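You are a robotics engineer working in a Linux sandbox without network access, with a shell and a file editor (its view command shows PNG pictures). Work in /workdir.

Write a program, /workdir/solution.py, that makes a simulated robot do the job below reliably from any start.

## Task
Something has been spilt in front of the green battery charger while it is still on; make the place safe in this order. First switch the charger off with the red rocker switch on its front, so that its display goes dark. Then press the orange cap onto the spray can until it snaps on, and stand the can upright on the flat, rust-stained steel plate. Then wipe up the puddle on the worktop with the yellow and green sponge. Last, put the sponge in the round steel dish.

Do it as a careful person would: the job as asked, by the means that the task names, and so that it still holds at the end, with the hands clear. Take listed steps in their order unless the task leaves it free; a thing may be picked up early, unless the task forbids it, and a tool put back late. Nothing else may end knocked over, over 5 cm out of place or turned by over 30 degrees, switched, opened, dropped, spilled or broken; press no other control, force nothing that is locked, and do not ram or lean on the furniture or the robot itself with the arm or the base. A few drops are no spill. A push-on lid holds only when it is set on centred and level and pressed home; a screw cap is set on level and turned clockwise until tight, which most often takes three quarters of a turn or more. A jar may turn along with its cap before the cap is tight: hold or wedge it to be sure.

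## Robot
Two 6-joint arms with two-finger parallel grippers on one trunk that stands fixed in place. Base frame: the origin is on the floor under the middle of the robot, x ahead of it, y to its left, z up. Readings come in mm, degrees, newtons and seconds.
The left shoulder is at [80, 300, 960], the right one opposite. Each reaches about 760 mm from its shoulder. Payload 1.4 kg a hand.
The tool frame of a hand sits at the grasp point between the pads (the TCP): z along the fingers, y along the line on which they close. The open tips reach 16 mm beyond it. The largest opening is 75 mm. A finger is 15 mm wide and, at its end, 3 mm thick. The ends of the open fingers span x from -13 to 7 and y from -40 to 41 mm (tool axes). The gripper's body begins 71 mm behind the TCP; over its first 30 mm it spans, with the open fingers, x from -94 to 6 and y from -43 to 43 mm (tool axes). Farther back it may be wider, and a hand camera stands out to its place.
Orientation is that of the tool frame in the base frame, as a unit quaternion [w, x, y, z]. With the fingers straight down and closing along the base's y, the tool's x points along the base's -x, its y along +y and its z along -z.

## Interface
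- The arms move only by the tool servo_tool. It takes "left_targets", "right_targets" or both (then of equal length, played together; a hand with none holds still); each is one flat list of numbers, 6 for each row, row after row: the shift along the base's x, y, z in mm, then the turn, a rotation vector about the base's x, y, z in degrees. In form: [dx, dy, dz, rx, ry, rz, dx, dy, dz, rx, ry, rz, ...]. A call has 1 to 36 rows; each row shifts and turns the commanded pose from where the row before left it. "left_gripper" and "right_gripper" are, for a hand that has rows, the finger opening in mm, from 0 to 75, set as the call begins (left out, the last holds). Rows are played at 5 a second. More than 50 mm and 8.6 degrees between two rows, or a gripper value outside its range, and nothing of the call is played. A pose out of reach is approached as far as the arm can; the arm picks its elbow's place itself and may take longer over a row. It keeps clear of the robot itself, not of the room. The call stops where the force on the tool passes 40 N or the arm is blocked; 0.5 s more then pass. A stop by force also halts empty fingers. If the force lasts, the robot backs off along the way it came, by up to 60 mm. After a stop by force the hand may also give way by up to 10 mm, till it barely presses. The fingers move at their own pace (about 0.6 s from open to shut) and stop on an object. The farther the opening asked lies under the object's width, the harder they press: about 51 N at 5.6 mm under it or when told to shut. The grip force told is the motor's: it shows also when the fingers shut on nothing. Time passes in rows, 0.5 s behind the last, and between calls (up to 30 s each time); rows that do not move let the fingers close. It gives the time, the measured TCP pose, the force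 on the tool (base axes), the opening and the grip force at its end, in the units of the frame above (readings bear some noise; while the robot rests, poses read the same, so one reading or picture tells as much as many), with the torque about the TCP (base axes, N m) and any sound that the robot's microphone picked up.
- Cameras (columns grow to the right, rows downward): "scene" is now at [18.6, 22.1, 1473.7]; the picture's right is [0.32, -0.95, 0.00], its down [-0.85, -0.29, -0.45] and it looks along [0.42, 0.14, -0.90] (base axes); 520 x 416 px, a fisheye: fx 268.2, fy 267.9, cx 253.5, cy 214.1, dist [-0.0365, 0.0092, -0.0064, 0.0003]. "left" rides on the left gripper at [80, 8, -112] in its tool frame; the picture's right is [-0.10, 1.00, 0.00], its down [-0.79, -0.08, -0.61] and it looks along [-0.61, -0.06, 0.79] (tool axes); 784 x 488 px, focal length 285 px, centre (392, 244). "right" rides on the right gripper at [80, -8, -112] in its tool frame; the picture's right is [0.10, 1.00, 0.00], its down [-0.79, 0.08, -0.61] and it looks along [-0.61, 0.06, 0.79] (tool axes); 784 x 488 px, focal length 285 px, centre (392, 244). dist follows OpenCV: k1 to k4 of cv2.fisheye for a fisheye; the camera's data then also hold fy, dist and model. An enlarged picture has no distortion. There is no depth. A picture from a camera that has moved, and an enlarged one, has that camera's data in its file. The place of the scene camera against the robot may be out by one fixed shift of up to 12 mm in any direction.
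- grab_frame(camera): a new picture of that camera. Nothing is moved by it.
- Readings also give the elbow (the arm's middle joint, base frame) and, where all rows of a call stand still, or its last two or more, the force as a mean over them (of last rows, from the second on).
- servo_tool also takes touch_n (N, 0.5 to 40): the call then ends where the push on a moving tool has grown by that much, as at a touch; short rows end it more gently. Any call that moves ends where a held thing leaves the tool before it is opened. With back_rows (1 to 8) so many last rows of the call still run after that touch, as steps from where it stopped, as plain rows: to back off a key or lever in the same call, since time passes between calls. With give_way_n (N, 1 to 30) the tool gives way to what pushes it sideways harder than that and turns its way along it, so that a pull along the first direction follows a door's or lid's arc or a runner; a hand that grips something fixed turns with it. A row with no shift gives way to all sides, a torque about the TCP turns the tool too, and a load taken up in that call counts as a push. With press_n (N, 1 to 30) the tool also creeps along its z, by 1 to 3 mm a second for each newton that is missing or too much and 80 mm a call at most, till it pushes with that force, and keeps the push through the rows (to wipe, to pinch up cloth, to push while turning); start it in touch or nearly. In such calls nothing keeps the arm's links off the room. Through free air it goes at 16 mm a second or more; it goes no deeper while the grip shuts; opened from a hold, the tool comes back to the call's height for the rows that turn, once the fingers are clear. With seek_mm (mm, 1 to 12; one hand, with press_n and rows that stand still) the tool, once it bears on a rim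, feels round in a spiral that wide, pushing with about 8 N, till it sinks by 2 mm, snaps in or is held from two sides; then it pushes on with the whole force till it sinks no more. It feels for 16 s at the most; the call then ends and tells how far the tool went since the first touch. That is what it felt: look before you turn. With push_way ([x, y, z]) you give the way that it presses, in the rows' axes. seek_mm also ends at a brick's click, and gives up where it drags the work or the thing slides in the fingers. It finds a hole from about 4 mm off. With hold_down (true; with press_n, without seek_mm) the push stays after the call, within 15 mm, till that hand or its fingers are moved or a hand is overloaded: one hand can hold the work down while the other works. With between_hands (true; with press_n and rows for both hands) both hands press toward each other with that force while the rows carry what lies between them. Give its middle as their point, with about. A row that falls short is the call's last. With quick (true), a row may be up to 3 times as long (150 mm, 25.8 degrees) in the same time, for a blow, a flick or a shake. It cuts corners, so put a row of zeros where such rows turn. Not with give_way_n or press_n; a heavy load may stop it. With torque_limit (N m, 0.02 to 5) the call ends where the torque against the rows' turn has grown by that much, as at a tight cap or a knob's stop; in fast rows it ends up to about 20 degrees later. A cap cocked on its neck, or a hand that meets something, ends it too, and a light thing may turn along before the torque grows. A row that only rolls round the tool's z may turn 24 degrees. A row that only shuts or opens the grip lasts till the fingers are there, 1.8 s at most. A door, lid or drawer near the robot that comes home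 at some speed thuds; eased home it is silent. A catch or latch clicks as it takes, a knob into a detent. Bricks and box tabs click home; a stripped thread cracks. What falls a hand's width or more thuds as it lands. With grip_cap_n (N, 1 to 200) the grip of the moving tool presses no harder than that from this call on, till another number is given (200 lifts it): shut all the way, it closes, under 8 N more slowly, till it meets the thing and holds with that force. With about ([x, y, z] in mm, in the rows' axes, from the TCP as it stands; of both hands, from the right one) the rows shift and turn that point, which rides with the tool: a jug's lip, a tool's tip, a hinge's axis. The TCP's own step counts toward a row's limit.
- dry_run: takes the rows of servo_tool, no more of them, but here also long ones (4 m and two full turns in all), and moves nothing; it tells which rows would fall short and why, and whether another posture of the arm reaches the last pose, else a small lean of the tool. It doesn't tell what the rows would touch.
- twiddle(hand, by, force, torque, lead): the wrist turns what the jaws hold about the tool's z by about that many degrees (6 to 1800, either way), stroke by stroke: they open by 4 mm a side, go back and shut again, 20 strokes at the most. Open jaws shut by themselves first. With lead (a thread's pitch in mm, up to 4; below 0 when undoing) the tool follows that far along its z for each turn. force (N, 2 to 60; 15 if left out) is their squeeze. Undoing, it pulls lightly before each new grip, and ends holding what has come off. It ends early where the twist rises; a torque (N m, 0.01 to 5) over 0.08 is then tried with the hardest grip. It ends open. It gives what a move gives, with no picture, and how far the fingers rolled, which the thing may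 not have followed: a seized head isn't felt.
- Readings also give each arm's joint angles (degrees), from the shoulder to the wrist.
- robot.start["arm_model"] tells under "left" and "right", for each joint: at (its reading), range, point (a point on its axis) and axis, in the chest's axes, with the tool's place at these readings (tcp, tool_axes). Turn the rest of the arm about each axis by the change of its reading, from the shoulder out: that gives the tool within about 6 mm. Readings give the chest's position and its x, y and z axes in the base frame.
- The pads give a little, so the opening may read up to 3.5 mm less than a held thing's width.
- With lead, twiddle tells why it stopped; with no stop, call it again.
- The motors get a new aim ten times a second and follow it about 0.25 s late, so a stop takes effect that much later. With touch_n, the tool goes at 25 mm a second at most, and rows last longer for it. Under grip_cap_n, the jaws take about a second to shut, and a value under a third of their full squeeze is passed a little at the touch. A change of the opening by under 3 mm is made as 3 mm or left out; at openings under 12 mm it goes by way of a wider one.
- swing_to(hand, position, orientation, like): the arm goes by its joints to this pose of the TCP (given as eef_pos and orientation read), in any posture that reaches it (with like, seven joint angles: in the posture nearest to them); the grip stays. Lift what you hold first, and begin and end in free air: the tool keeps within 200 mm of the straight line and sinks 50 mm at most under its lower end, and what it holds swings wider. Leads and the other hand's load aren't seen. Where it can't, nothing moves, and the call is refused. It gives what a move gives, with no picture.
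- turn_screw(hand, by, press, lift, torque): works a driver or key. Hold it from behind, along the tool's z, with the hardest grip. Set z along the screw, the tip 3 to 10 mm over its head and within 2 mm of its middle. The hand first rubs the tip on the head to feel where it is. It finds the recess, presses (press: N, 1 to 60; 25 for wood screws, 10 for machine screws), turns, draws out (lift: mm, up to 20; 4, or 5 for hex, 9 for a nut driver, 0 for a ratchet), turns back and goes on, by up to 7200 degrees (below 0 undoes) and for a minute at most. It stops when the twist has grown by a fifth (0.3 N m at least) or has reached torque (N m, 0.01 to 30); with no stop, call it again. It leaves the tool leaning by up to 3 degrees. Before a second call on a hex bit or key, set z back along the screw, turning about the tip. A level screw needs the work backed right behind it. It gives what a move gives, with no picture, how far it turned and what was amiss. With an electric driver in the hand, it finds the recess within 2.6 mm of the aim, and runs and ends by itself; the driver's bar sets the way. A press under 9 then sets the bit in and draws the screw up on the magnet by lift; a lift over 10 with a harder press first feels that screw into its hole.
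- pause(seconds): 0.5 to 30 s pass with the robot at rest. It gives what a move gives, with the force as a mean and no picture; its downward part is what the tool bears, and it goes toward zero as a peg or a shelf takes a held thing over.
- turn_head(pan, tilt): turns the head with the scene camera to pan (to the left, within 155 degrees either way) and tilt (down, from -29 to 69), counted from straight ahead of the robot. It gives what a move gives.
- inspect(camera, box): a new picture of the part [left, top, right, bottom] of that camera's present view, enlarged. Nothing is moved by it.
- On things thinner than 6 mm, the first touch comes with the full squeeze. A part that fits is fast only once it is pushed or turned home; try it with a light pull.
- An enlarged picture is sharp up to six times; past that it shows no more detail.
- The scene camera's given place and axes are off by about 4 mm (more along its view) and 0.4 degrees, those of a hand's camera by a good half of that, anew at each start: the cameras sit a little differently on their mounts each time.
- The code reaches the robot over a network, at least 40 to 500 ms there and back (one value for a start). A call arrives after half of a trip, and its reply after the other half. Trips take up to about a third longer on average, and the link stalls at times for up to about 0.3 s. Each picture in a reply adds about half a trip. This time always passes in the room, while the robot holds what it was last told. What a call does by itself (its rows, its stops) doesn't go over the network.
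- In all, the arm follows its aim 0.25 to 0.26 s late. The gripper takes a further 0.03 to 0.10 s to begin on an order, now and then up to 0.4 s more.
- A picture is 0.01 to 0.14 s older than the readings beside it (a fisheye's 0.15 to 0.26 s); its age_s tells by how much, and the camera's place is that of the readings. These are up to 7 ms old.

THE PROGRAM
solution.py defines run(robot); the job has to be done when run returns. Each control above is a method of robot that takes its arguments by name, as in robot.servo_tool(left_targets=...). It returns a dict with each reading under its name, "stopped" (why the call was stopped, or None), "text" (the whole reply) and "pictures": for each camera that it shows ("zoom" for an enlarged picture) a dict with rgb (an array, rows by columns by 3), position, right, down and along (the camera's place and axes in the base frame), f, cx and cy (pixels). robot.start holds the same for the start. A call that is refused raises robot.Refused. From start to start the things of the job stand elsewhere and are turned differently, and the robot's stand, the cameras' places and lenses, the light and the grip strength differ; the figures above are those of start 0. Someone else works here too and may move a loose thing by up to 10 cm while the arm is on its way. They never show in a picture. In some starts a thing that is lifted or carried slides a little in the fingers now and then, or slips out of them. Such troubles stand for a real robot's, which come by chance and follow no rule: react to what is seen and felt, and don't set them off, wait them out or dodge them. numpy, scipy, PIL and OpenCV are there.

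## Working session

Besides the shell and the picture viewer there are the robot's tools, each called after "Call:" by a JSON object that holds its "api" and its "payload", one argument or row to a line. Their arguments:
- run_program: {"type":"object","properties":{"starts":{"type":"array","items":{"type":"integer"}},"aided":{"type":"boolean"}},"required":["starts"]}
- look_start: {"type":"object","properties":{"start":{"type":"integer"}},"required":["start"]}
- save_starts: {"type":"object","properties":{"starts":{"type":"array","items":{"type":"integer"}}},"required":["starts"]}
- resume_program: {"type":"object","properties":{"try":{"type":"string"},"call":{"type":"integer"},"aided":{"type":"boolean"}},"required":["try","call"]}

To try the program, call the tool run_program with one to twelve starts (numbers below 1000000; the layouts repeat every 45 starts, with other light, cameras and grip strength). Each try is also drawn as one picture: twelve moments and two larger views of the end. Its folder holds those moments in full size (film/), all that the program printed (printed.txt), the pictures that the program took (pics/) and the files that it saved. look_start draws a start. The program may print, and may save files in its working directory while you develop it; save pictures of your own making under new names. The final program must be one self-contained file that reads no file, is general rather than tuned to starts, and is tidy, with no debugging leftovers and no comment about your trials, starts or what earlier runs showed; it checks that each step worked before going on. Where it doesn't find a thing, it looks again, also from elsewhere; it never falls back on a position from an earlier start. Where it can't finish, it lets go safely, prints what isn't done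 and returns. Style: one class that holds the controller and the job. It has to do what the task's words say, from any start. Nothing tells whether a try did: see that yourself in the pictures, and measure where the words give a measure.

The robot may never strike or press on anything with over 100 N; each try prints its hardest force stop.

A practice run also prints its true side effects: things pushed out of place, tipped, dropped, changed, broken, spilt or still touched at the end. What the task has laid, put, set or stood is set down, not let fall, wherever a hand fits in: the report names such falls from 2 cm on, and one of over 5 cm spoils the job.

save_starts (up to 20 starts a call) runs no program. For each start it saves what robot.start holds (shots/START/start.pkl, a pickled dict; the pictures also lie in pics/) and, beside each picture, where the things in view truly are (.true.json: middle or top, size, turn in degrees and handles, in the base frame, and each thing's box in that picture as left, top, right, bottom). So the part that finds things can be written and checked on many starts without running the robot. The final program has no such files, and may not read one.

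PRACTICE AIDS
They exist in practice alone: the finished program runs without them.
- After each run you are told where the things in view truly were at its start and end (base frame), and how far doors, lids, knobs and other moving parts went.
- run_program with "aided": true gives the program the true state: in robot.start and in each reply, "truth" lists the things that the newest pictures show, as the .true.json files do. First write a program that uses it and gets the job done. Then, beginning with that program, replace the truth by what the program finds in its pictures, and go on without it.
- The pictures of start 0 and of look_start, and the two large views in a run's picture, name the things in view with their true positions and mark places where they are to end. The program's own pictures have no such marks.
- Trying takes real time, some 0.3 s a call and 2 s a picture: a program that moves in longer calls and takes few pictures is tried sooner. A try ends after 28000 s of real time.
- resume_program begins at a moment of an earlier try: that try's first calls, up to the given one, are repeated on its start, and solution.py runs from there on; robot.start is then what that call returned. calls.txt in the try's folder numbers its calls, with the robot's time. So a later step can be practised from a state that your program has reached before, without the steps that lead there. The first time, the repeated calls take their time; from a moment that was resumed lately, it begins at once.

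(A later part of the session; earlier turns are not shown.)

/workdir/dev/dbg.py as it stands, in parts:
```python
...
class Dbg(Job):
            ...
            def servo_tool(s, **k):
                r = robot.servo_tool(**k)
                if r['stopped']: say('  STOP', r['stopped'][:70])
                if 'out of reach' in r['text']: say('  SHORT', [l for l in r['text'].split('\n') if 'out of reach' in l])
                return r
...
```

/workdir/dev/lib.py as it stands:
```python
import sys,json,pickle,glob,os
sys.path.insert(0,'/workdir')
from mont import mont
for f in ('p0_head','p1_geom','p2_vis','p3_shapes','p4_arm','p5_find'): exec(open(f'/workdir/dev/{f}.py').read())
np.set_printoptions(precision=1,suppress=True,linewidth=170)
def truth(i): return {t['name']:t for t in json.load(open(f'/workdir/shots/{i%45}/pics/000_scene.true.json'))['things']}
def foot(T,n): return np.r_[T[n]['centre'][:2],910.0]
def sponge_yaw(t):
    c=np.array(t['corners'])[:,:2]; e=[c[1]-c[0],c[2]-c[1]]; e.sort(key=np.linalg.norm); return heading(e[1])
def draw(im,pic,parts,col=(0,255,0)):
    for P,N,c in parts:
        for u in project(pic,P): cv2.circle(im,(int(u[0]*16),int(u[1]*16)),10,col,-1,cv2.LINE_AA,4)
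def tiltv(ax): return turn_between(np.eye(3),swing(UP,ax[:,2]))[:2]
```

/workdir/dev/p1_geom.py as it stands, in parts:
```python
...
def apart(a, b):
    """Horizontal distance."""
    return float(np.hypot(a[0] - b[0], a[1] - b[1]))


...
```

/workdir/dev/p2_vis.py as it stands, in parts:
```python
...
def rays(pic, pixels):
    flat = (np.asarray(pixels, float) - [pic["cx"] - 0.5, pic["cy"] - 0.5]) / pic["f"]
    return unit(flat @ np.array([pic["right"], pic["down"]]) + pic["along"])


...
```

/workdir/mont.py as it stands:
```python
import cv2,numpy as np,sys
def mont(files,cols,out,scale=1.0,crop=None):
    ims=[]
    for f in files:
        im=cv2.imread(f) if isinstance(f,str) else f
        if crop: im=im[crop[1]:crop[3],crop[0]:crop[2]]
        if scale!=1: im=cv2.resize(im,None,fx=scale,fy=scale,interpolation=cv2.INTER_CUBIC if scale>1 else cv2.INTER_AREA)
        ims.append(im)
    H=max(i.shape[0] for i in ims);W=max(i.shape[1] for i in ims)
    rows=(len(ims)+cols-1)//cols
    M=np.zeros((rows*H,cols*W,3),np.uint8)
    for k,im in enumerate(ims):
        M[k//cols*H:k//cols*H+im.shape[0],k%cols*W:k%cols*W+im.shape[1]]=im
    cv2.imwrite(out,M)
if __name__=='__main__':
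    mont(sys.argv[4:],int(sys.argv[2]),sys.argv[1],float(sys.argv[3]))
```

View /workdir/v/m1.png

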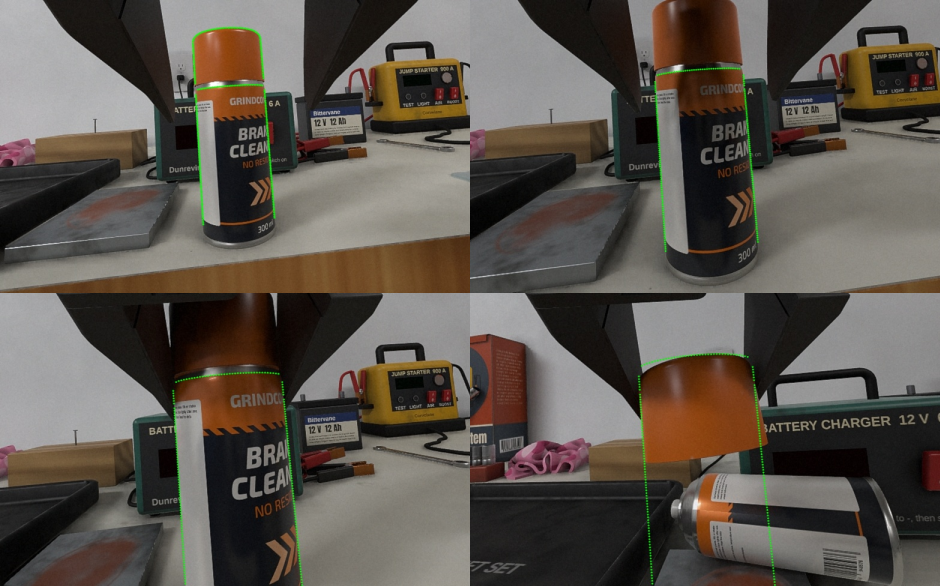

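```bash
cd /workdir; for r in 021 022 026 027 028; do python3 dev/sum.py $r | sed 's/settles[^]]*\]//' | cut -c1-330; done; awk '/STEP wipe/{f=1} f' runs/028_start17/log.txt | cut -c1-230 | head -40
```

```text
runs/021_start1 no log
runs/021_start3 no log
runs/021_start7 no log
runs/021_start12 no log
runs/021_start30 no log
4  [] switch_off ('the left hand does not get to its place'); regroup ('the left hand does not get to its place'); switch_off ('the left hand does not get to its place'); regroup ('the left hand does not get to its place'); switch_off ('the left hand does not get to its place'); regroup ('the left hand does not get to its place'
5  [] switch_off ('the left hand does not get to its place'); regroup ('the left hand does not get to its place'); switch_off ('the left hand does not get to its place'); regroup ('the left hand does not get to its place'); switch_off ('the left hand does not get to its place'); regroup ('the left hand does not get to its place'
6  ['fit09_rocker:0.43'] switch_off ('the rocker is not where it was'); [t46 park/travel n20 [-352.2 44 thud]; switch_off ('the can is not to be seen'); switch_off ('the can is not to be seen'); switch_off ('the can is not to be seen'); switch_off ('the can is not to be seen')
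7  ['fit33_cap:0.58', 'fit34_cap:0.59'] press; switch_off ('the display is still lit'); press; switch_off ('the display is still lit'); press; switch_off ('the display is still lit'); press; click; snap; wet 1355; wipe ('the right hand does not get to its place'); regroup ('the right hand does not get to its place'); wipe ('the 
8  [] press; click; snap; wet 1402; wet None
9  ['fit33_cap:0.60'] press; switch_off ('the display is still lit'); press; switch_off ('the display is still lit'); press; click; snap; wet 1385; wet None
10  ['fit19_cap:0.61'] press; click; snap; stand_can ('there is no free way to the can'); stand_can ('there is no free way to the can'); wet 1393; wet None
11  ['fit12_cap:0.53', 'fit17_cap:0.51', 'fit22_cap:0.54', 'fit27_cap:0.52', 'fit32_cap:0.52'] press; click; cap_can ('the cap is not where it was'); cap_can ('the cap is not where it was'); cap_can ('the cap is not where it was'); cap_can ('the cap is not where it was'); cap_can ('the cap is not where it was')
4  ['fit19_cap:0.60'] press; click; snap; stand_can ('the plate is not to be seen'); stand_can ('the plate is not to be seen'); stand_can ('the plate is not to be seen'); stand_can ('the plate is not to be seen'); wet 1371; wipe ('the right arm was stopped (stopped in row 3 (right hand): the held thing left the tool; the command
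5  [] press; click; snap; wet 1346; wet None
6  ['fit20_cap:0.56'] press; click; snap; wet 1400; wet None
7  [] press; click; snap; wet 1342; wipe ('the right arm was stopped (stopped in row 3 (right hand): the held thing left the tool; the commanded p; wipe ('the right arm was stopped (stopped in row 32 (right hand): the held thing left the tool; the commanded ; wipe ('the right arm was stopped (stopped in row 33 (right hand): the 
10  [] press; click; snap; wet 1390; wet None
11  ['fit12_cap:0.52', 'fit13_cap:0.56'] press; click; snap; wet 1421; wet None
25  ['fit13_cap:0.57', 'fit19_cap:0.57'] press; click; snap; wet 1399; wet None
32  ['fit19_cap:0.50', 'fit21_cap:0.50'] press; click; NOSNAP; snap; stand_can ('the plate is not to be seen'); stand_can ('the plate is not to be seen'); stand_can ('the plate is not to be seen'); stand_can ('the plate is not to be seen'); stand_can ('the plate is not to be seen')
runs/027_start7 no log
12  ['fit13_cap:0.60', 'fit15_cap:0.58', 'fit17_cap:0.54', 'fit19_cap:0.52', 'fit30_cappedcan:0.61'] press; click; snap; stand_can ('the capped can is not to be seen'); stand_can ('the capped can is not to be seen'); stand_can ('the capped can is not to be seen'); stand_can ('the capped can is not to be seen'); stand_can ('the c
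13  [] press; click; snap; wet 1338; wet None
14  [] press; click; snap; wet 1330; wet None
15  [] press; click; snap; wet 1394; wet None
16  [] press; click; snap; wet 1404; STOP row 4 (right hand): the held thing left the tool; the comma; STOP row 2 (right hand): the held thing left the tool; the comma; wet None
17  [] press; click; snap; wet 1383; wipe ('the sponge has slipped out of the fingers'); STOP row 35 (right hand): the force on the tool passed its limit; wipe ('the right arm was stopped (stopped in row 35 (right hand): the force on the tool passed its limit at 40; wipe ('the sponge is not to be seen'); wipe ('the sponge is not
18  [] press; click; snap; wet 1393; STOP row 3 (right hand): the held thing left the tool; the comma; wet None
19  [] press; click; snap; wet 1375; wet None
20  [] press; click; snap; wet 1334; STOP row 4 (right hand): the held thing left the tool; the comma; wet None
21  ['fit19_cap:0.59'] press; click; snap; wet 1410; wet None
22  ['fit12_cap:0.56'] press; click; snap; wet 1402; wet None
23  ['fit13_cap:0.58', 'fit15_cap:0.54', 'fit16_can:0.15', 'fit20_cap:0.56', 'fit21_can:0.03', 'fit25_cap:0.56', 'fit26_can:0.05', 'fit30_cap:0.57', 'fit31_can:0.02', 'fit35_cap:0.56', 'fit36_can:0.10'] press; click; cap_can ('the can is not where it was'); cap_can ('the can is not where it was'); cap_can ('the can is not where 
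STEP wipe
SURVEY sc36 468.0 sponge [541. -204.5] 95; charger [756.8 289.3] -1; capped can [594.6 422.3] 0; plate [576.8 412.9] 0; dish [676.5 -275.5] 0;
WET sc37 (1383, array([559.5, -67.]), array([618. , 3.5]))
t165 grasp_sponge/grip n5 [0. 0. 0.] > [236.6 -521.4 1108.9] op75 g0
t170 grasp_sponge/travel n19 [293. 312.1 -109.5] > [529.3 -211.5 1002.] op75 g0 SETTLE x1 w9 miss [ 6.1 -0.8 2.  0.4 -0.1 -0.2] bias [0. 0. 0.]
fit38_sponge grasp_sponge/sight d [-2.2 -5.3 -3.9] rot [-2.4 -1.1 1.3] share 0.80 shift [4.1 1.2 3.9] skew [2.4 1.1 0. ]
t173 take_sponge/grasp_sponge n6 [-1. 15.6 -41.1] > [534.5 -193.3 964.2] op75 g0
t175 take_sponge/grasp_sponge n5 [3.2 -0.9 1.4] > [538.2 -193.7 967.9] op75 g0 SETTLE x2 w3 miss [-0.2 -0.3 -2.7 0.2 0.3 -0.2] bias [ 3.1 -0.6 0.9]
fit39_sponge grasp_sponge/sight d [1.2 -0.8 -0.2] rot [-0. -0.2 -0.2] share 0.99 shift [3.1 2. 4.1] skew [ 2.4 1.3 -0. ]
t177 take_sponge/grasp_sponge n6 [1.3 7.6 -33.3] > [537.2 -187. 928.7] op75 g0
t179 take_sponge/grasp_sponge n6 [1.5 0.5 3.6] > [538.7 -185.5 935.9] op75 g0
t180 take_sponge/grasp_sponge n5 [0.4 -1.9 -3.4] > [540.6 -185.9 932.4] op75 g0 SETTLE x3 w2.5 miss [-1.6 -0.7 0.1 -0.1 0.2 0.2] bias [ 4.9 -1.3 1.4]
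t183 take_up/grip n5 [0. 0. 0.] > [540.9 -185. 935.1] op32 g10
t184 take_sponge/grasp_sponge n3 [1.8 1.6 26.6] > [541.6 -184.8 954.8] op32 g11
t188 wipe/take_sponge n14 [8.6 -2.5 -14.1] > [551. -188.5 949.] op32 g10 SETTLE x1 w4 miss [-1.2 0.9 1.1 -0.  0.1 0.1] bias [ 4.9 -1.3 1.4]
t189 take_sponge/set_down n4 [-0.1 -0. -5.6] > [551.1 -189.1 943.9] op32 g10 SETTLE x1 w3.5 miss [-1.3 1.4 1.2 -0.  0.2 0.5] bias [ 4.9 -1.3 1.4]
t195 set_down/press n26 [1.1 -1.5 -11.5] > [553.9 -188.8 937.3] op32 g10
t197 release/grip n5 [0. 0. 0.] > [553.8 -189.3 936.2] op75 g0
t198 set_down/release n5 [3.4 -0.1 62.9] > [553.9 -190.2 982.8] op75 g0
t203 park/travel n17 [-314.5 -332.5 119.] > [240.4 -523. 1108.9] op75 g0 SETTLE x1 w9 miss [-0.4 3.  1.1 -0.6 0.2 0.3] bias [ 4.9 -1.3 1.4]
SURVEY sc42 468.0 sponge [547.5 -206.6] 56; charger [756.7 289.2] -1; capped can [594.6 422.3] 0; plate [576.8 412.9] 0; dish [676.5 -275.5] 0;
t209 grasp_sponge/grip n5 [0. 0. 0.] > [240.4 -523. 1109.1] op75 g0
t214 grasp_sponge/travel n16 [293.2 293.6 -109.5] > [533.1 -231.3 1001.6] op75 g0 SETTLE x1 w9 miss [-0.9 1.8 0.  0.2 0.5 0.4] bias [ 4.9 -1.3 1.4]
fit43_sponge grasp_sponge/sight d [-2.7 -1.1 0.3] rot [-0. 0.6 0.6] share 0.92 shift [4.8 3. 3.7] skew [2.5 0.6 0. ]
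t216 take_sponge/grasp_sponge n5 [8.7 14. -41.7] > [544.4 -214.7 965.7] op75 g0 SETTLE x1 w3 miss [-1.2 1.6 -1.5 0.1 0.1 0.2] bias [ 4.9 -1.3 1.4]
fit44_sponge grasp_sponge/sight d [0.4 0.2 -0.3] rot [-0.4 -0.1 -0.2] share 0.86 shift [4.5 2.4 3.9] skew [2.9 0.7 0. ]
t218 take_sponge/grasp_sponge n6 [4.2 7.2 -32.4] > [547.9 -205. 940.6] op75 g1
t219 take_sponge/grasp_sponge n4 [-0.2 -1.5 -7.6] > [548.1 -207.7 926.5] op75 g0
t221 take_sponge/grasp_sponge n6 [-0.9 2.3 5.6] > [547.7 -207.9 928.4] op75 g0
t223 take_sponge/grasp_sponge n6 [-0.3 1.3 3.2] > [547.7 -206.3 932.7] op75 g0 SETTLE x4 w2.5 miss [-0.2 -0.2 -0.6 0.1 0.2 -0.2] bias [ 3.9 -0.3 2. ]
t225 take_up/grip n5 [0. 0. 0.] > [547.9 -206.2 932.7] op31 g3
t226 take_sponge/grasp_sponge n3 [1.5 0.4 31.] > [546.6 -205.5 947.6] op31 g2
TROUBLE wipe RuntimeError('the sponge has slipped out of the fingers')
STEP regroup
t228 regroup/grip n5 [0. 0. 0.] > [238.1 519.4 1107.5] op75 g0
t230 park/travel n3 [-26.1 -22. 35.4] > [520.8 -225.4 988.6] op31 g3 SETTLE x1 w9 miss [ 4.  1.4 5.8 0.4 -1.  0. ] bias [ 3.9 -0.3 2. ]
t234 park/travel n16 [-282.6 -295. 116.5] > [240.7 -522.2 1108.3] op31 g2 SETTLE x1 w9 miss [-0.7 2.2 1.7 -0.9 0.1 0.1] bias [ 3.9 -0.3 2. ]
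STEP wipe
SURVEY sc47 468.0 charger [756.8 289.2] -1; capped can [594.6 422.3] 0; plate [576.8 412.9] 0; dish [676.5 -275.5] 0;
t246 scrub/travel n30 [373.4 417.5 -150.3] > [608.1 -108.7 960.5] op31 g3 SETTLE x1 w9 miss [ 0.4 0.2 -2.8 0.2 -0.  0.4] bias [ 3.9 -0.3 2. ]
```

```bash
cd /workdir; awk '/STEP cap_can/{f=1} f' runs/028_start23/log.txt | cut -c1-230 | head -44; python3 dev/mont.py v/m1.png 3 0.45 $(ls runs/028_start23/fit*_can.jpg | head -6)
```

```text
STEP cap_can
SURVEY sc10 458.0 cap [548.4 138.8] 0; charger [743.3 236.1] 0; can [506.6 231.9] 0; plate [566.8 362.6] -0; sponge [513.9 -328.2] 90; dish [660. -284.5] 0;
t57 take_cap/grip n5 [0. 0. 0.] > [242.2 519.2 1106.8] op75 g0
t62 take_cap/travel n18 [236.3 -431.7 -134.9] > [475.1 88.1 970.3] op75 g0 SETTLE x1 w9 miss [-0.4 -0.9 3.7 0.1 -0.6 0.1] bias [ 3. -0.4 -5.8]
fit11_cap take_cap/sight d [-10.4 -3.7 9.6] rot [4. 3.8 0.4] share 0.77 shift [-12.  -8.3  4.9] skew [-4. -3.9 0. ]
t64 cap_can/take_cap n5 [30.3 17.2 -18.4] > [512.5 110.7 945.4] op75 g0 SETTLE x1 w4 miss [-3.5 0.5 -0.4 0.4 0.3 -0. ] bias [ 3. -0.4 -5.8]
fit12_cap take_cap/sight d [0.9 0.7 -0.9] rot [-0.2 0.1 0.1] share 0.62 shift [-12.9 -9.1  5.6] skew [-3.8 -4. -0. ]
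t66 cap_can/take_cap n7 [40.4 28.8 -6.6] > [550. 140.3 938.2] op75 g0
t68 cap_can/take_cap n5 [-1.4 -1.4 0.7] > [547.5 137.4 936.5] op75 g0
t70 cap_can/take_cap n5 [0.8 1.3 2.2] > [549. 139.1 938.] op75 g0 SETTLE x3 w1.8 miss [-0.6 -0.3 1.  0.1 0.2 -0.1] bias [ 2.4 -0.5 -2.8]
fit13_cap take_cap/sight d [1.2 -1.2 3.7] rot [-0.8 -2.7 -0.] share 0.58 shift [-13.  -8.2  1.9] skew [-3. -1.3 0.1]
t71 cap_can/take_cap n5 [0.1 -0.9 3.8] > [549.4 139.3 937.5] op75 g0
t73 cap_can/take_cap n5 [-0.9 -0.4 1.3] > [548.1 137.8 938.6] op75 g0 SETTLE x2 w1.8 miss [0.3 1. 0.4 0.1 0.1 0.5] bias [ 1.5 -0.9 -1.5]
t75 take_up/grip n5 [0. 0. 0.] > [549.2 137.5 940.1] op64 g59
t76 cap_can/take_cap n3 [-2.1 1.3 30.3] > [549.2 138.2 960.4] op64 g59
fit14_cap take_cap/check_held d [0.2 -1.8 -7.3] rot [0.3 2.9 0.2] share 0.84
t80 snap_cap/travel n9 [-14.8 -22.5 143.3] > [536.1 118.2 1104.1] op64 g59 SETTLE x1 w9 miss [ 0.2 0.2 3. -0. -0.  0.3] bias [ 1.5 -0.9 -1.5]
t82 snap_cap/travel n8 [-58.5 103.5 51.1] > [479.3 218. 1165.2] op64 g59 SETTLE x1 w9 miss [-0.6 1.2 0.3 0.3 0.2 0.3] bias [ 1.5 -0.9 -1.5]
t84 snap_cap/travel n4 [-15.4 19.3 -33.1] > [461.2 240.3 1129.3] op64 g59 SETTLE x1 w9 miss [ 0.2 -1.2 0.  0.3 -0.  0.2] bias [ 1.5 -0.9 -1.5]
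fit15_cap align_cap/check_held d [-1.9 0.7 -1.7] rot [0.4 1.4 0.] share 0.54
fit16_can snap_cap/align_cap d [-7.1 -33.1 3.2] rot [-0.1 0. -0.] share 0.15
TROUBLE cap_can RuntimeError('the can is not where it was')
STEP regroup
t89 park/travel n13 [-220.4 280.9 -22.4] > [239.3 517.4 1106.6] op64 g59 SETTLE x1 w9 miss [ 0.7 2.6 3.4 0.6 -0.3 0.2] bias [ 1.5 -0.9 -1.5]
t90 regroup/grip n5 [0. 0. 0.] > [238. -519.3 1109.1] op75 g0
STEP cap_can
SURVEY sc19 458.0 charger [743.2 236.] 0; can [506.5 231.8] 0; plate [566.9 362.6] -0; sponge [513.9 -328.2] 90; dish [660. -284.5] 0;
t99 snap_cap/travel n18 [199.9 -261.6 49.9] > [451.8 268.8 1150.] op64 g59 SETTLE x1 w9 miss [-1.2 0.7 3.1 0.2 -0.6 0.4] bias [ 1.5 -0.9 -1.5]
t100 snap_cap/travel n3 [10.4 -30. -29.3] > [463.8 239.2 1129.6] op64 g58 SETTLE x1 w9 miss [-1.3 0.3 1.5 0.1 -0.4 0.4] bias [ 1.5 -0.9 -1.5]
fit20_cap align_cap/check_held d [0.1 -0.3 0.] rot [0.1 0.2 -0.1] share 0.56
fit21_can snap_cap/align_cap d [-24.2 -33.3 46.7] rot [-0.1 0. -0.] share 0.03
TROUBLE cap_can RuntimeError('the can is not where it was')
STEP regroup
t103 park/travel n3 [-3.5 26.3 32.4] > [461. 262.2 1156.5] op64 g58 SETTLE x1 w9 miss [-0.2 0.8 -0.1 0.2 -0.  0.6] bias [ 1.5 -0.9 -1.5]
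t106 park/travel n13 [-220.1 256.7 -50.1] > [237.9 519.2 1109.3] op64 g58 SETTLE x1 w9 miss [ 2.1 0.8 0.7 0.4 -0.2 0.1] bias [ 1.5 -0.9 -1.5]
t108 regroup/grip n5 [0. 0. 0.] > [238.1 -519.7 1109.1] op75 g0
STEP cap_can
SURVEY sc24 458.0 charger [743.3 236.1] 0; can [506.5 231.8] 0; plate [567.6 363.2] -0; sponge [513.8 -328.2] 90; dish [660. -284.5] 0;
t117 snap_cap/travel n19 [216.9 -279.3 42.6] > [456.1 243.6 1147.6] op64 g58 SETTLE x1 w9 miss [-1.6 -0.3 1.2 0.4 -0.5 -0. ] bias [ 1.5 -0.9 -1.5]
t118 snap_cap/travel n2 [6.7 -1.6 -25.1] > [463.8 240.5 1129.9] op64 g59 SETTLE x1 w9 miss [-1.6 -0.6 1.2 0.2 0.  0.3] bias [ 1.5 -0.9 -1.5]
fit25_cap align_cap/check_held d [0.2 0.5 0.1] rot [0.1 0.1 -0.1] share 0.56
fit26_can snap_cap/align_cap d [-24.6 -31. 45.7] rot [-0.3 0.1 -0.] share 0.05
TROUBLE cap_can RuntimeError('the can is not where it was')
STEP regroup
python3.13: can't open file '/workdir/dev/mont.py': [Errno 2] No such file or directory
```

View /workdir/v/m1.png

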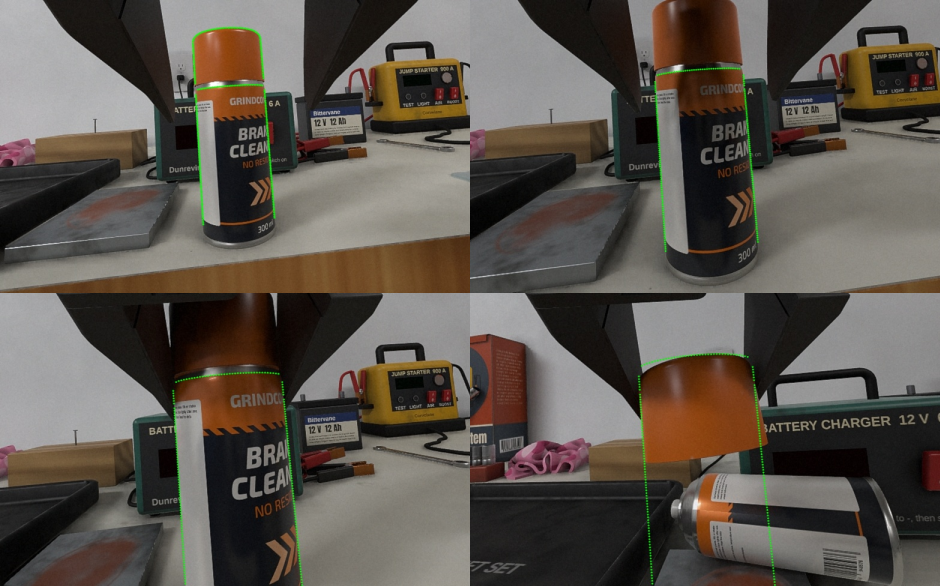

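```bash
cd /workdir; python3 - <<'E'
import pickle,cv2,glob,sys
sys.path.insert(0,'.')
from mont import mont
d='runs/028_start23/'
ims=[cv2.resize(cv2.imread(d+f),(520,324)) for f in ('fit16_can.jpg','fit21_can.jpg')]
for k in ('sc09','sc18'):
    ims.append(cv2.resize(pickle.load(open(d+k+'.pkl','rb'))['rgb'][...,::-1],(520,416)))
mont(ims,2,'v/m1.png')
E
ls runs/028_start23/film; grep SURVEY runs/028_start23/log.txt | head -3 | cut -c1-200
```

```text
00_0s.png
01_16s.png
02_36s.png
03_53s.png
04_68s.png
05_89s.png
06_99s.png
07_117s.png
08_134s.png
09_152s.png
10_172s.png
11_195s.png
SURVEY sc03 458.0 cap [548.2 138.8] 0; charger [743.2 236.1] 0; can [506.6 231.9] 0; plate [567.2 362.9] -0; sponge [513.9 -328.1] 90; dish [660. -284.5] 0;
SURVEY sc10 458.0 cap [548.4 138.8] 0; charger [743.3 236.1] 0; can [506.6 231.9] 0; plate [566.8 362.6] -0; sponge [513.9 -328.2] 90; dish [660. -284.5] 0;
SURVEY sc19 458.0 charger [743.2 236.] 0; can [506.5 231.8] 0; plate [566.9 362.6] -0; sponge [513.9 -328.2] 90; dish [660. -284.5] 0;
```

View /workdir/v/m1.png

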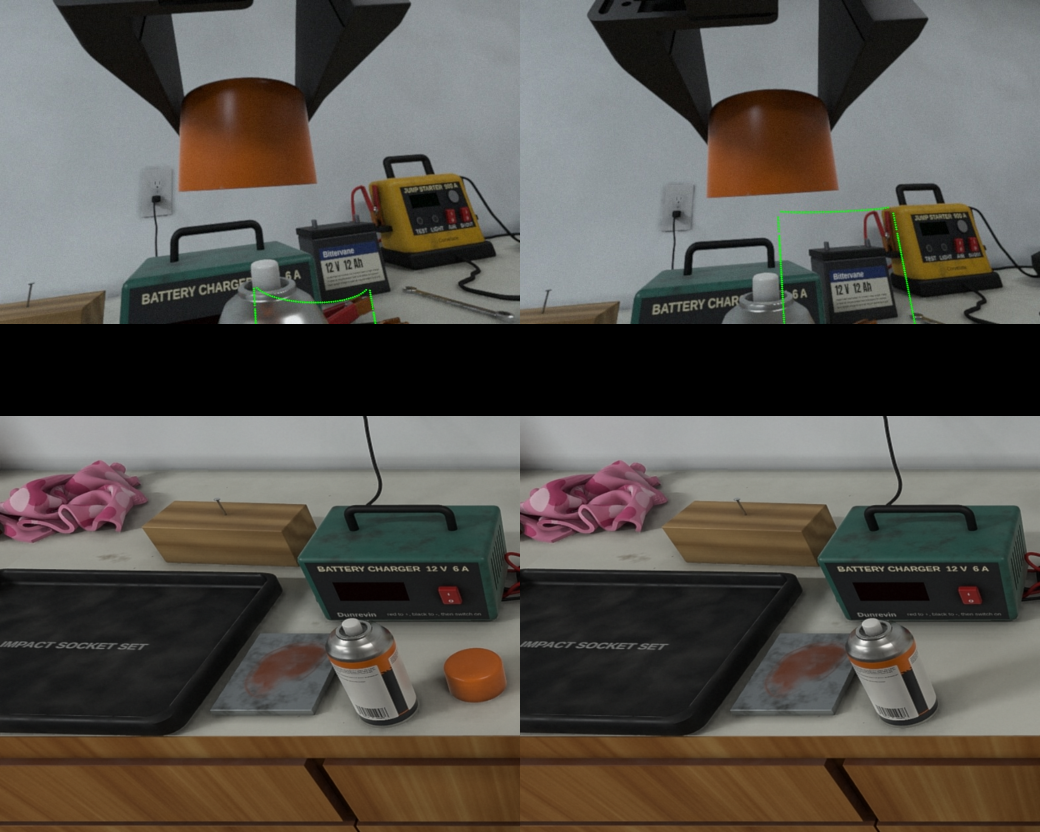

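```bash
cd /workdir; ls runs/028_start17/film runs/028_start17/pics | tr '\n' ' ' | cut -c1-1500; python3 - <<'E'
import pickle,cv2,glob,sys
sys.path.insert(0,'.')
from mont import mont
d='runs/028_start17/'
ims=[cv2.resize(cv2.imread(d+f),(520,324)) for f in ('fit43_sponge.jpg','fit44_sponge.jpg')]
for f in sorted(glob.glob(d+'film/*'))[6:10]:
    ims.append(cv2.resize(cv2.imread(f),(520,390)))
mont(ims,2,'v/m1.png')
E
awk '/STEP wipe/{f=1} f' runs/028_start17/log.txt | cut -c1-230 | sed -n 40,52p; sed -n '/def take_cap/,/best = np.argmax/p' dev/p6_job.py
```

```text
runs/028_start17/film: 00_0s.png 01_19s.png 02_46s.png 03_73s.png 04_103s.png 05_122s.png 06_153s.png 07_187s.png 08_228s.png 09_273s.png 10_294s.png 11_314s.png  runs/028_start17/pics: 000_left.json 000_left.png 000_right.json 000_right.png 000_scene.json 000_scene.png 007_scene.json 007_scene.png 008_zoom.json 008_zoom.png 009_zoom.json 009_zoom.png 010_zoom.json 010_zoom.png 011_zoom.json 011_zoom.png 015_left.json 015_left.png 016_zoom.json 016_zoom.png 019_zoom.json 019_zoom.png 030_zoom.json 030_zoom.png 034_scene.json 034_scene.png 035_zoom.json 035_zoom.png 036_zoom.json 036_zoom.png 037_zoom.json 037_zoom.png 041_zoom.json 041_zoom.png 043_zoom.json 043_zoom.png 049_zoom.json 049_zoom.png 053_zoom.json 053_zoom.png 059_zoom.json 059_zoom.png 061_zoom.json 061_zoom.png 066_zoom.json 066_zoom.png 079_scene.json 079_scene.png 080_zoom.json 080_zoom.png 081_zoom.json 081_zoom.png 082_zoom.json 082_zoom.png 084_scene.json 084_scene.png 085_zoom.json 085_zoom.png 086_zoom.json 086_zoom.png 087_zoom.json 087_zoom.png 091_zoom.json 091_zoom.png 094_zoom.json 094_zoom.png 103_zoom.json 103_zoom.png 106_zoom.json 106_zoom.png 117_scene.json 117_scene.png 118_zoom.json 118_zoom.png 119_zoom.json 119_zoom.png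 120_zoom.json 120_zoom.png 122_scene.json 122_scene.png 123_zoom.json 123_zoom.png 124_zoom.json 124_zoom.png 125_zoom.json 125_zoom.png 126_zoom.json 126_zoom.png 130_right.json 130_right.png 131_zoom.json 131_zoom.png 135_zoom.json 135_zoom.png 150_scene.json 150_scene.pn
t246 scrub/travel n30 [373.4 417.5 -150.3] > [608.1 -108.7 960.5] op31 g3 SETTLE x1 w9 miss [ 0.4 0.2 -2.8 0.2 -0.  0.4] bias [ 3.9 -0.3 2. ]
STOP stopped in row 35 (right hand): the force on the tool passed its limit
t261 wipe/scrub n105 [32.4 12.3 13.1] > [620.5 -88.8 927.3] op30 g1
TROUBLE wipe RuntimeError('the right arm was stopped (stopped in row 35 (right hand): the force on the tool passed its limit at 40 N (the readings are from after the stop); the commanded pose is now the measured one)')
STEP regroup
t263 regroup/grip n5 [0. 0. 0.] > [236.1 521.8 1117.3] op75 g0
t265 regroup/grip n5 [0. 0. 0.] > [619.3 -86.3 929.] op75 g0
t268 park/travel n10 [-89.9 -89.5 231.2] > [532.1 -181.1 1149.9] op75 g0 SETTLE x1 w9 miss [-3.  3.  1.4 0.3 0.1 0.8] bias [ 3.9 -0.3 2. ]
t272 park/travel n16 [-286.3 -342.9 -48.6] > [242. -521.5 1109.] op75 g0 SETTLE x1 w9 miss [-2.  1.5 1. -0.6 -0.1 0.7] bias [ 3.9 -0.3 2. ]
STEP wipe
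SURVEY sc56 468.0 charger [750.4 285.3] -0; capped can [589.7 415.6] -0; plate [584.9 420.] -0; dish [676.5 -278.5] 0;
TROUBLE wipe RuntimeError('the sponge is not to be seen')
STEP regroup
    def take_cap(self, hand):
        """Takes the cap from the side, leaning so that the hand can also bring it over the can."""
        cap, can = self.things["cap"][0], self.things["can"][0]
        choices = grid(np.arange(-40, 61, 5), np.arange(44, 70, 2))
        axes = np.array([tool_axes(*choice) for choice in choices])
        hold, ahead = cap + CAP_GRIP * UP, unit(axes[..., 2] * [1, 1, 0])
        spheres = hand_spheres(hand, 75)
        gap = np.min([clearance(hand, hold - back * ahead, axes, spheres, self.obstacles("cap", "worktop"))
                      for back in (0, 25, 50)], 0)
        ground = np.min([clearance(hand, hold - back * ahead, axes, spheres, self.obstacles(*self.things))
                         for back in (0, 50)], 0)
        over_can = np.array([tool_axes(self.radial(hand, can), lean) for lean in choices[:, 1]])
        room = np.minimum(self.room(hand, hold, axes), self.room(hand, can + (CAN_HEIGHT + 12 + CAP_GRIP) * UP, over_can))
        score = np.min([gap, 2 * ground, room], 0).clip(None, 25) - 0.01 * np.abs(choices[:, 0] - self.radial(hand, cap))
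        best = np.argmax(score)
```

View /workdir/v/m1.png

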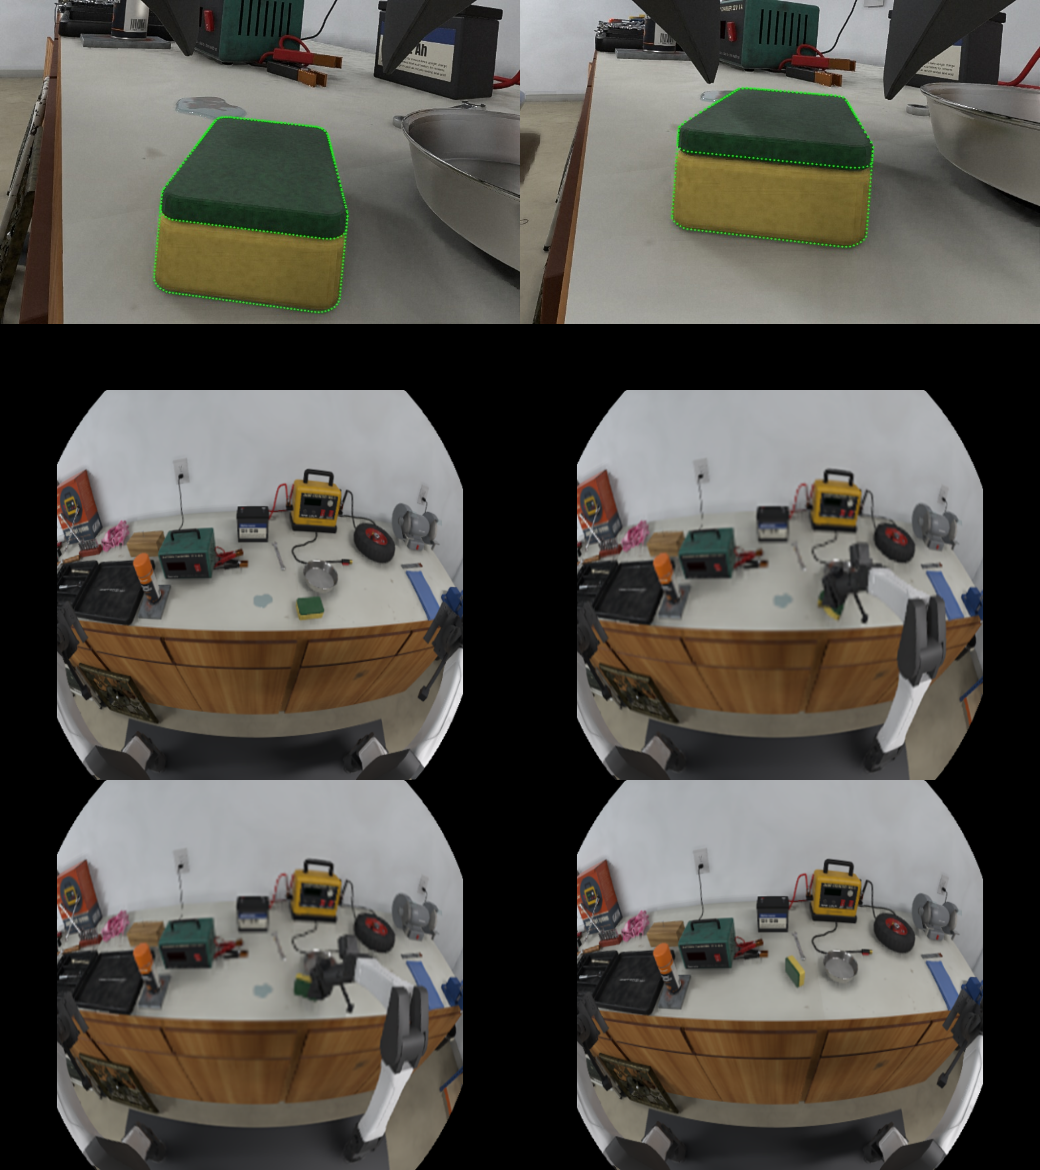

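```bash
cd /workdir; sed -n 84,104p runs/028_start12/calls.txt | cut -c1-200; cat dev/ed.py; cat dev/build.sh; cat dev/sim.py
```

```text
84 129.3 s servo_tool
85 131.5 s servo_tool
86 135.1 s servo_tool
87 136.1 s servo_tool
88 137.1 s turn_head
89 137.2 s grab_frame
90 137.3 s inspect
91 138.0 s inspect
92 138.9 s inspect
93 140.7 s turn_head
94 140.8 s grab_frame
95 140.9 s inspect
96 141.6 s inspect
97 142.4 s inspect
98 144.6 s turn_head
99 144.7 s grab_frame
100 144.8 s inspect
101 145.5 s inspect
102 146.5 s inspect
103 148.7 s servo_tool
104 150.2 s servo_tool
def sub(p, pairs):
    p='/workdir/dev/'+p; s=open(p).read()
    for a,b in pairs:
        assert s.count(a)==1,(s.count(a),a)
        s=s.replace(a,b)
    open(p,'w').write(s)
def between(p, start, end, new):
    p='/workdir/dev/'+p; s=open(p).read(); a=s.index(start); b=s.index(end,a+1) if end else len(s)
    open(p,'w').write(s[:a]+new+s[b:])
#!/bin/bash
cd /workdir/dev; cat p0_head.py p1_geom.py p2_vis.py p3_shapes.py p4_arm.py p5_find.py p6_job.py "$@" > ../solution.py; python3 -m pyflakes ../solution.py 2>/dev/null; python3 -c "exec(open('../solution.py').read())"
"""Offline kinematic rehearsal: true layout + frame errors, no vision."""
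exec(open('dev/lib.py').read()); exec(open('dev/p6_job.py').read())
import traceback,time
def caller():
    names=[f.name for f in traceback.extract_stack() if f.name not in ('follow','move','settle','caller','attempt','run','place_held','<module>','note')]
    return '/'.join(names[-2:])
class Stub:
    class Refused(Exception): pass
    def __init__(s,start): s.start=start
class Sim(Job):
    def __init__(s,i,seed=0,move=None):
        T=truth(i); r=s.r=np.random.default_rng(seed*100+i); sw=np.array(T['charger switch']['centre'])
        now={}
        for h in SIDE:
            p,a=parking(h); now[h+'_opening']=75; now[h+'_grip_force']=0
        s.rd={h:parking(h) for h in SIDE}
        super().__init__(Stub(now))
        e=np.r_[r.uniform(-14,14,2),0]*(seed>0); s.err=e
        s.true={'charger':(sw+[81,60,-69]+e,np.eye(3)),'can':(foot(T,'brake cleaner can')+e,np.eye(3)),'cap':(foot(T,'lid')+e,np.eye(3)),'plate':(foot(T,'steel plate')+e,turn([0,0,T['steel plate']['yaw']])),
          'sponge':(foot(T,'sponge')+e,turn([0,0,sponge_yaw(T['sponge'])])),'dish':(foot(T,'steel parts dish')+e,np.eye(3))}
        s.edge=sw[0]-219+e[0]; s.wetpts=sw+[-88,-258,-69]+e+grid(np.arange(-35,36,5),np.arange(-50,51,5),[0]); s.wiped=0
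        s.rooms={}; s.gaps={}; s.trouble=[]; s.seed=seed
        if move:
            s.things=dict(s.true); s.puddle=s.wetpts
            rad={'cap':33,'can':33,'sponge':50,'dish':75,'plate':80}[move]
            for _ in range(200):
                p=s.true[move][0]+r.uniform(40,100)*level(r.uniform(0,360))
                if p[0]>s.edge+rad and min(distance_to(o,p) for o in s.obstacles('worktop',move))>rad+10 and np.linalg.norm(s.wetpts-p,axis=1).min()>rad:
                    s.true[move]=p,s.true[move][1]; break
            s.puddle=None
    def reading(s,h): return s.rd[h]
    def unfold(s): pass
    def servo(s,h,rows,**o): pass
    def follow(s,h,path):
        P=np.array([p for p,a,f in path]); A=np.array([a for p,a,f in path]); c=caller()
        aims=[aim_for(h,p-s.shift[h],a,f,np.zeros(6)) for p,a,f in path]
        room=arm_posture(h,np.array([p for p,a in aims]),np.array([a for p,a in aims]))[3].min()
        s.rooms[c]=min(s.rooms.get(c,99),room)
        if 'travel' in c:
            g=clearance(h,P,A,s.spheres(h),s.obstacles('worktop')).min(); 
            s.gaps[c]=min(s.gaps.get(c,99),g)
        s.rd[h]=P[-1]-s.shift[h],A[-1]; s.force[h]=np.array(path[-1][2],float)
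    def press(s,*a):
        super().press(*a); s.heard='click snap'
    def grip(s,h,o):
        s.now[h+'_opening']=max(o,62) if o<75 and caller().endswith('take_up/grip') else o; s.now[h+'_grip_force']=10*(o<75)
    def survey(s,*n):
        s.things=dict(s.true); s.head_view={'position':np.array([0,0,1e9])}
    def take_up(s,h,name,o): super().take_up(h,name,o); del s.true[name]
    def release(s,h):
        name=s.load[h]; p,a=s.held_pose(h)
        if name=='cap': s.true['capped can']=s.true.pop('can')
        else: s.true[name]=np.r_[p[:2],910],a
        super().release(h)
    def sight(s,h,name,span):
        if span>20 and s.seed: s.shift[h]=s.err+s.r.uniform(-1,1,3)*[8,8,15]
    def check_held(s,h,pic=None): pass
    def align_cap(s,h,span): s.sight(h,'can',span)
    def find_rocker(s):
        p,a=s.things['charger']; s.things['rocker']=p+a@ROCKER_PLACE,a; return s.things['rocker']
    def look(s,*a): return {'position':s.pose('left')[0]}
    def display_glow(s,h):
        s.measure=lambda *a,**k: 1/0
        try: super().display_glow(h)
        except ZeroDivisionError: return 0
    def find_wet(s):
        s.wiped+=1; return s.wetpts if s.wiped<2 else None
    def attempt(s,action):
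        try: action(); return True
        except RuntimeError as e: s.trouble.append(f'{action.__name__}: {e}'); return False
def one(a):
    import io
    j=Sim(*a); t=time.process_time()
    with contextlib.redirect_stdout(io.StringIO()): j.run()
    return a,sorted(set(j.trouble)),{k:round(v) for k,v in j.rooms.items() if v<4},{k:round(v) for k,v in j.gaps.items() if v<15},round(time.process_time()-t)
if __name__=='__main__':
    seeds=eval(sys.argv[1]); mv=sys.argv[2] if len(sys.argv)>2 and sys.argv[2]!='-' else None
    lay=eval(sys.argv[3]) if len(sys.argv)>3 else range(45)
    with multiprocessing.Pool() as pool:
        for r in pool.imap(one,[(i,s,mv) for s in seeds for i in lay]):
            if r[1] or r[2] or r[3]: print(r[0][:2],r[1] or '','room',r[2],'gap',r[3],r[4])
```

```bash
cd /workdir; cat dev/lib.py | head -30; python3 - <<'E'
exec(open('dev/lib.py').read())
import glob
for f in sorted(glob.glob('runs/028_start*/fit*_can.pkl')):
    pic,name,place,axes,a,k=pickle.load(open(f,'rb'))
    if a[0]<20 and 'start23' not in f and not f.endswith('18_can.pkl'): continue
    h,w=pic['rgb'].shape[:2]
    low=rays(pic,[w/2,0]); d=apart(pic['position'],place)
    print(f[9:],a,'cam z',round(pic['position'][2]-910),'dist',round(d),'low edge deg',round(np.degrees(np.arcsin(low[2]))),'lowest front z',round(pic['position'][2]-910+(d-32)*low[2]/np.hypot(*low[:2])))
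E
```

```text
import sys,json,pickle,glob,os
sys.path.insert(0,'/workdir')
from mont import mont
for f in ('p0_head','p1_geom','p2_vis','p3_shapes','p4_arm','p5_find'): exec(open(f'/workdir/dev/{f}.py').read())
np.set_printoptions(precision=1,suppress=True,linewidth=170)
def truth(i): return {t['name']:t for t in json.load(open(f'/workdir/shots/{i%45}/pics/000_scene.true.json'))['things']}
def foot(T,n): return np.r_[T[n]['centre'][:2],910.0]
def sponge_yaw(t):
    c=np.array(t['corners'])[:,:2]; e=[c[1]-c[0],c[2]-c[1]]; e.sort(key=np.linalg.norm); return heading(e[1])
def draw(im,pic,parts,col=(0,255,0)):
    for P,N,c in parts:
        for u in project(pic,P): cv2.circle(im,(int(u[0]*16),int(u[1]*16)),10,col,-1,cv2.LINE_AA,4)
def tiltv(ax): return turn_between(np.eye(3),swing(UP,ax[:,2]))[:2]
start12/fit16_can.pkl (36,) cam z 178 dist 180 low edge deg -26 lowest front z 107
start12/fit18_can.pkl (10,) cam z 165 dist 132 low edge deg -24 lowest front z 121
start13/fit16_can.pkl (36,) cam z 182 dist 181 low edge deg -28 lowest front z 103
start13/fit18_can.pkl (10,) cam z 172 dist 137 low edge deg -28 lowest front z 115
start14/fit16_can.pkl (36,) cam z 219 dist 183 low edge deg -41 lowest front z 89
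start14/fit18_can.pkl (10,) cam z 206 dist 138 low edge deg -39 lowest front z 120
start15/fit16_can.pkl (36,) cam z 199 dist 179 low edge deg -36 lowest front z 91
start15/fit18_can.pkl (10,) cam z 188 dist 135 low edge deg -35 lowest front z 116
start16/fit16_can.pkl (36,) cam z 220 dist 181 low edge deg -43 lowest front z 81
start16/fit18_can.pkl (10,) cam z 208 dist 135 low edge deg -43 lowest front z 113
start17/fit16_can.pkl (36,) cam z 206 dist 184 low edge deg -34 lowest front z 103
start17/fit18_can.pkl (10,) cam z 190 dist 138 low edge deg -35 lowest front z 115
start18/fit16_can.pkl (36,) cam z 207 dist 180 low edge deg -37 lowest front z 96
start18/fit18_can.pkl (10,) cam z 194 dist 138 low edge deg -37 lowest front z 115
start19/fit16_can.pkl (36,) cam z 211 dist 182 low edge deg -36 lowest front z 100
start19/fit18_can.pkl (10,) cam z 194 dist 134 low edge deg -38 lowest front z 116
start20/fit16_can.pkl (36,) cam z 218 dist 187 low edge deg -40 lowest front z 86
start20/fit18_can.pkl (10,) cam z 204 dist 139 low edge deg -41 lowest front z 112
start21/fit16_can.pkl (36,) cam z 181 dist 179 low edge deg -28 lowest front z 103
start21/fit18_can.pkl (10,) cam z 170 dist 136 low edge deg -28 lowest front z 115
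start22/fit16_can.pkl (36,) cam z 223 dist 184 low edge deg -44 lowest front z 77
start22/fit18_can.pkl (10,) cam z 210 dist 138 low edge deg -43 lowest front z 112
start23/fit16_can.pkl (36,) cam z 183 dist 178 low edge deg -23 lowest front z 122
start23/fit21_can.pkl (36,) cam z 181 dist 175 low edge deg -22 lowest front z 124
start23/fit26_can.pkl (36,) cam z 180 dist 174 low edge deg -21 lowest front z 125
start23/fit31_can.pkl (36,) cam z 181 dist 175 low edge deg -21 lowest front z 126
start23/fit36_can.pkl (36,) cam z 181 dist 176 low edge deg -21 lowest front z 125
```

```bash
cd /workdir; sed -n 72,83p runs/028_start12/calls.txt | cut -c1-200; python3 - <<'E'
import glob,re,numpy as np
S=[];G=[]
for f in sorted(glob.glob('runs/02[2-8]_*/log.txt')):
    L=open(f).read().split('\n'); prev={}; last=None
    for l in L:
        m=re.search(r' shift \[([^\]]*)\]',l)
        if m:
            v=np.array([float(x) for x in m[1].split()]); S.append((np.hypot(*v[:2]),abs(v[2]),f[5:17],l.split()[0]))
        if l.startswith('SURVEY'):
            for n,x,y in re.findall(r'(charger|capped can|can|cap|plate|sponge|dish) \[\s*([-\d.]+)\s+([-\d.]+)\s*\]',l):
                p=np.array([float(x),float(y)])
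                if n in prev and np.linalg.norm(p-prev[n])>14 and n not in('capped can','sponge'): print(f[5:17],l.split()[1],n,prev[n],p)
                prev[n]=p
        m=re.search(r'op(3\d) g(\d+)',l)
        if m and 'start17' not in f: G.append(int(m[2]))
S.sort(reverse=True); print(S[:8]); print(sorted(s[1] for s in S)[-5:]); print(np.bincount(G))
E
```

```text
72 106.3 s inspect
73 108.5 s servo_tool
74 110.3 s servo_tool
75 111.3 s servo_tool
76 113.1 s servo_tool
77 114.3 s servo_tool
78 114.3 s inspect
79 118.4 s servo_tool
80 120.0 s servo_tool
81 120.1 s inspect
82 121.7 s servo_tool
83 127.5 s servo_tool
022_start10/ sc29 plate [514.  368.8] [702.  71.]
022_start10/ sc44 plate [703.   73.4] [508.9 367.3]
022_start10/ sc51 plate [508.9 367.3] [687.8 503.9]
022_start6/l sc18 charger [732.  184.2] [746.1 182.9]
022_start7/l sc10 can [516.4 204.6] [509.4 216.8]
022_start9/l sc47 plate [553.4 320.6] [744.4 451.6]
026_start11/ sc26 plate [574.6 322.1] [654.6 286.9]
026_start11/ sc33 plate [654.6 286.9] [574.7 322.1]
026_start32/ sc61 dish [ 618. -388.] [ 627.  -404.5]
026_start32/ sc70 dish [ 627.  -404.5] [ 618. -388.]
028_start12/ sc39 cap [562.4 191.3] [565.9 424.6]
028_start15/ sc26 charger [800.9 240.2] [781.8 238. ]
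028_start15/ sc33 charger [781.8 238. ] [805.2 242.4]
028_start16/ sc23 charger [796.  189.8] [777.1 202.7]
028_start16/ sc33 charger [777.4 202.8] [796.2 190. ]
028_start19/ sc36 charger [747.2 185.4] [726.1 188.2]
028_start19/ sc39 charger [726.1 188.2] [749.5 187.4]
[(np.float64(26.911893281595777), np.float64(6.6), '026_start10/', 'fit16_can'), (np.float64(24.379704674175198), np.float64(15.7), '028_start23/', 'fit06_rocker'), (np.float64(20.500975586542218), np.float64(5.9), '028_start13/', 'fit06_rocker'), (np.float64(20.20544481074346), np.float64(6.7), '026_start10/', 'fit18_can'), (np.float64(19.65400722499104), np.float64(9.0), '026_start5/l', 'fit11_cap'), (np.float64(19.541238445912274), np.float64(11.6), '026_start32/', 'fit06_rocker'), (np.float64(18.7608635195718), np.float64(11.1), '028_start23/', 'fit05_rocker'), (np.float64(18.3698121928342), np.float64(22.6), '022_start6/l', 'fit08_rocker')]
[np.float64(20.4), np.float64(20.6), np.float64(21.5), np.float64(22.4), np.float64(22.6)]
[ 0  0  0  0  0  0  2 13 25 31 19 33 19  1  0  6]
```

```bash
cd /workdir; cat > solution.py <<'E'
import numpy as np, cv2
def run(robot):
    ims=[]
    for k in range(8):
        r=robot.servo_tool(left_targets=[3.5,8.5,0,0,0,1]*2)
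        print(k,round(r['time'],1),np.round(r['left_eef_pos'],1),r['left_opening'],r['left_grip_force'],r['left_wrist_force'],r['stopped'],r.get('heard'))
        ims.append(cv2.resize(robot.grab_frame(camera='left')['pictures']['left']['rgb'][::-1,::-1,::-1],(392,244)))
    cv2.imwrite('strip.png',np.vstack([np.hstack(ims[:4]),np.hstack(ims[4:])]))
E
```

```text
(no output)
```

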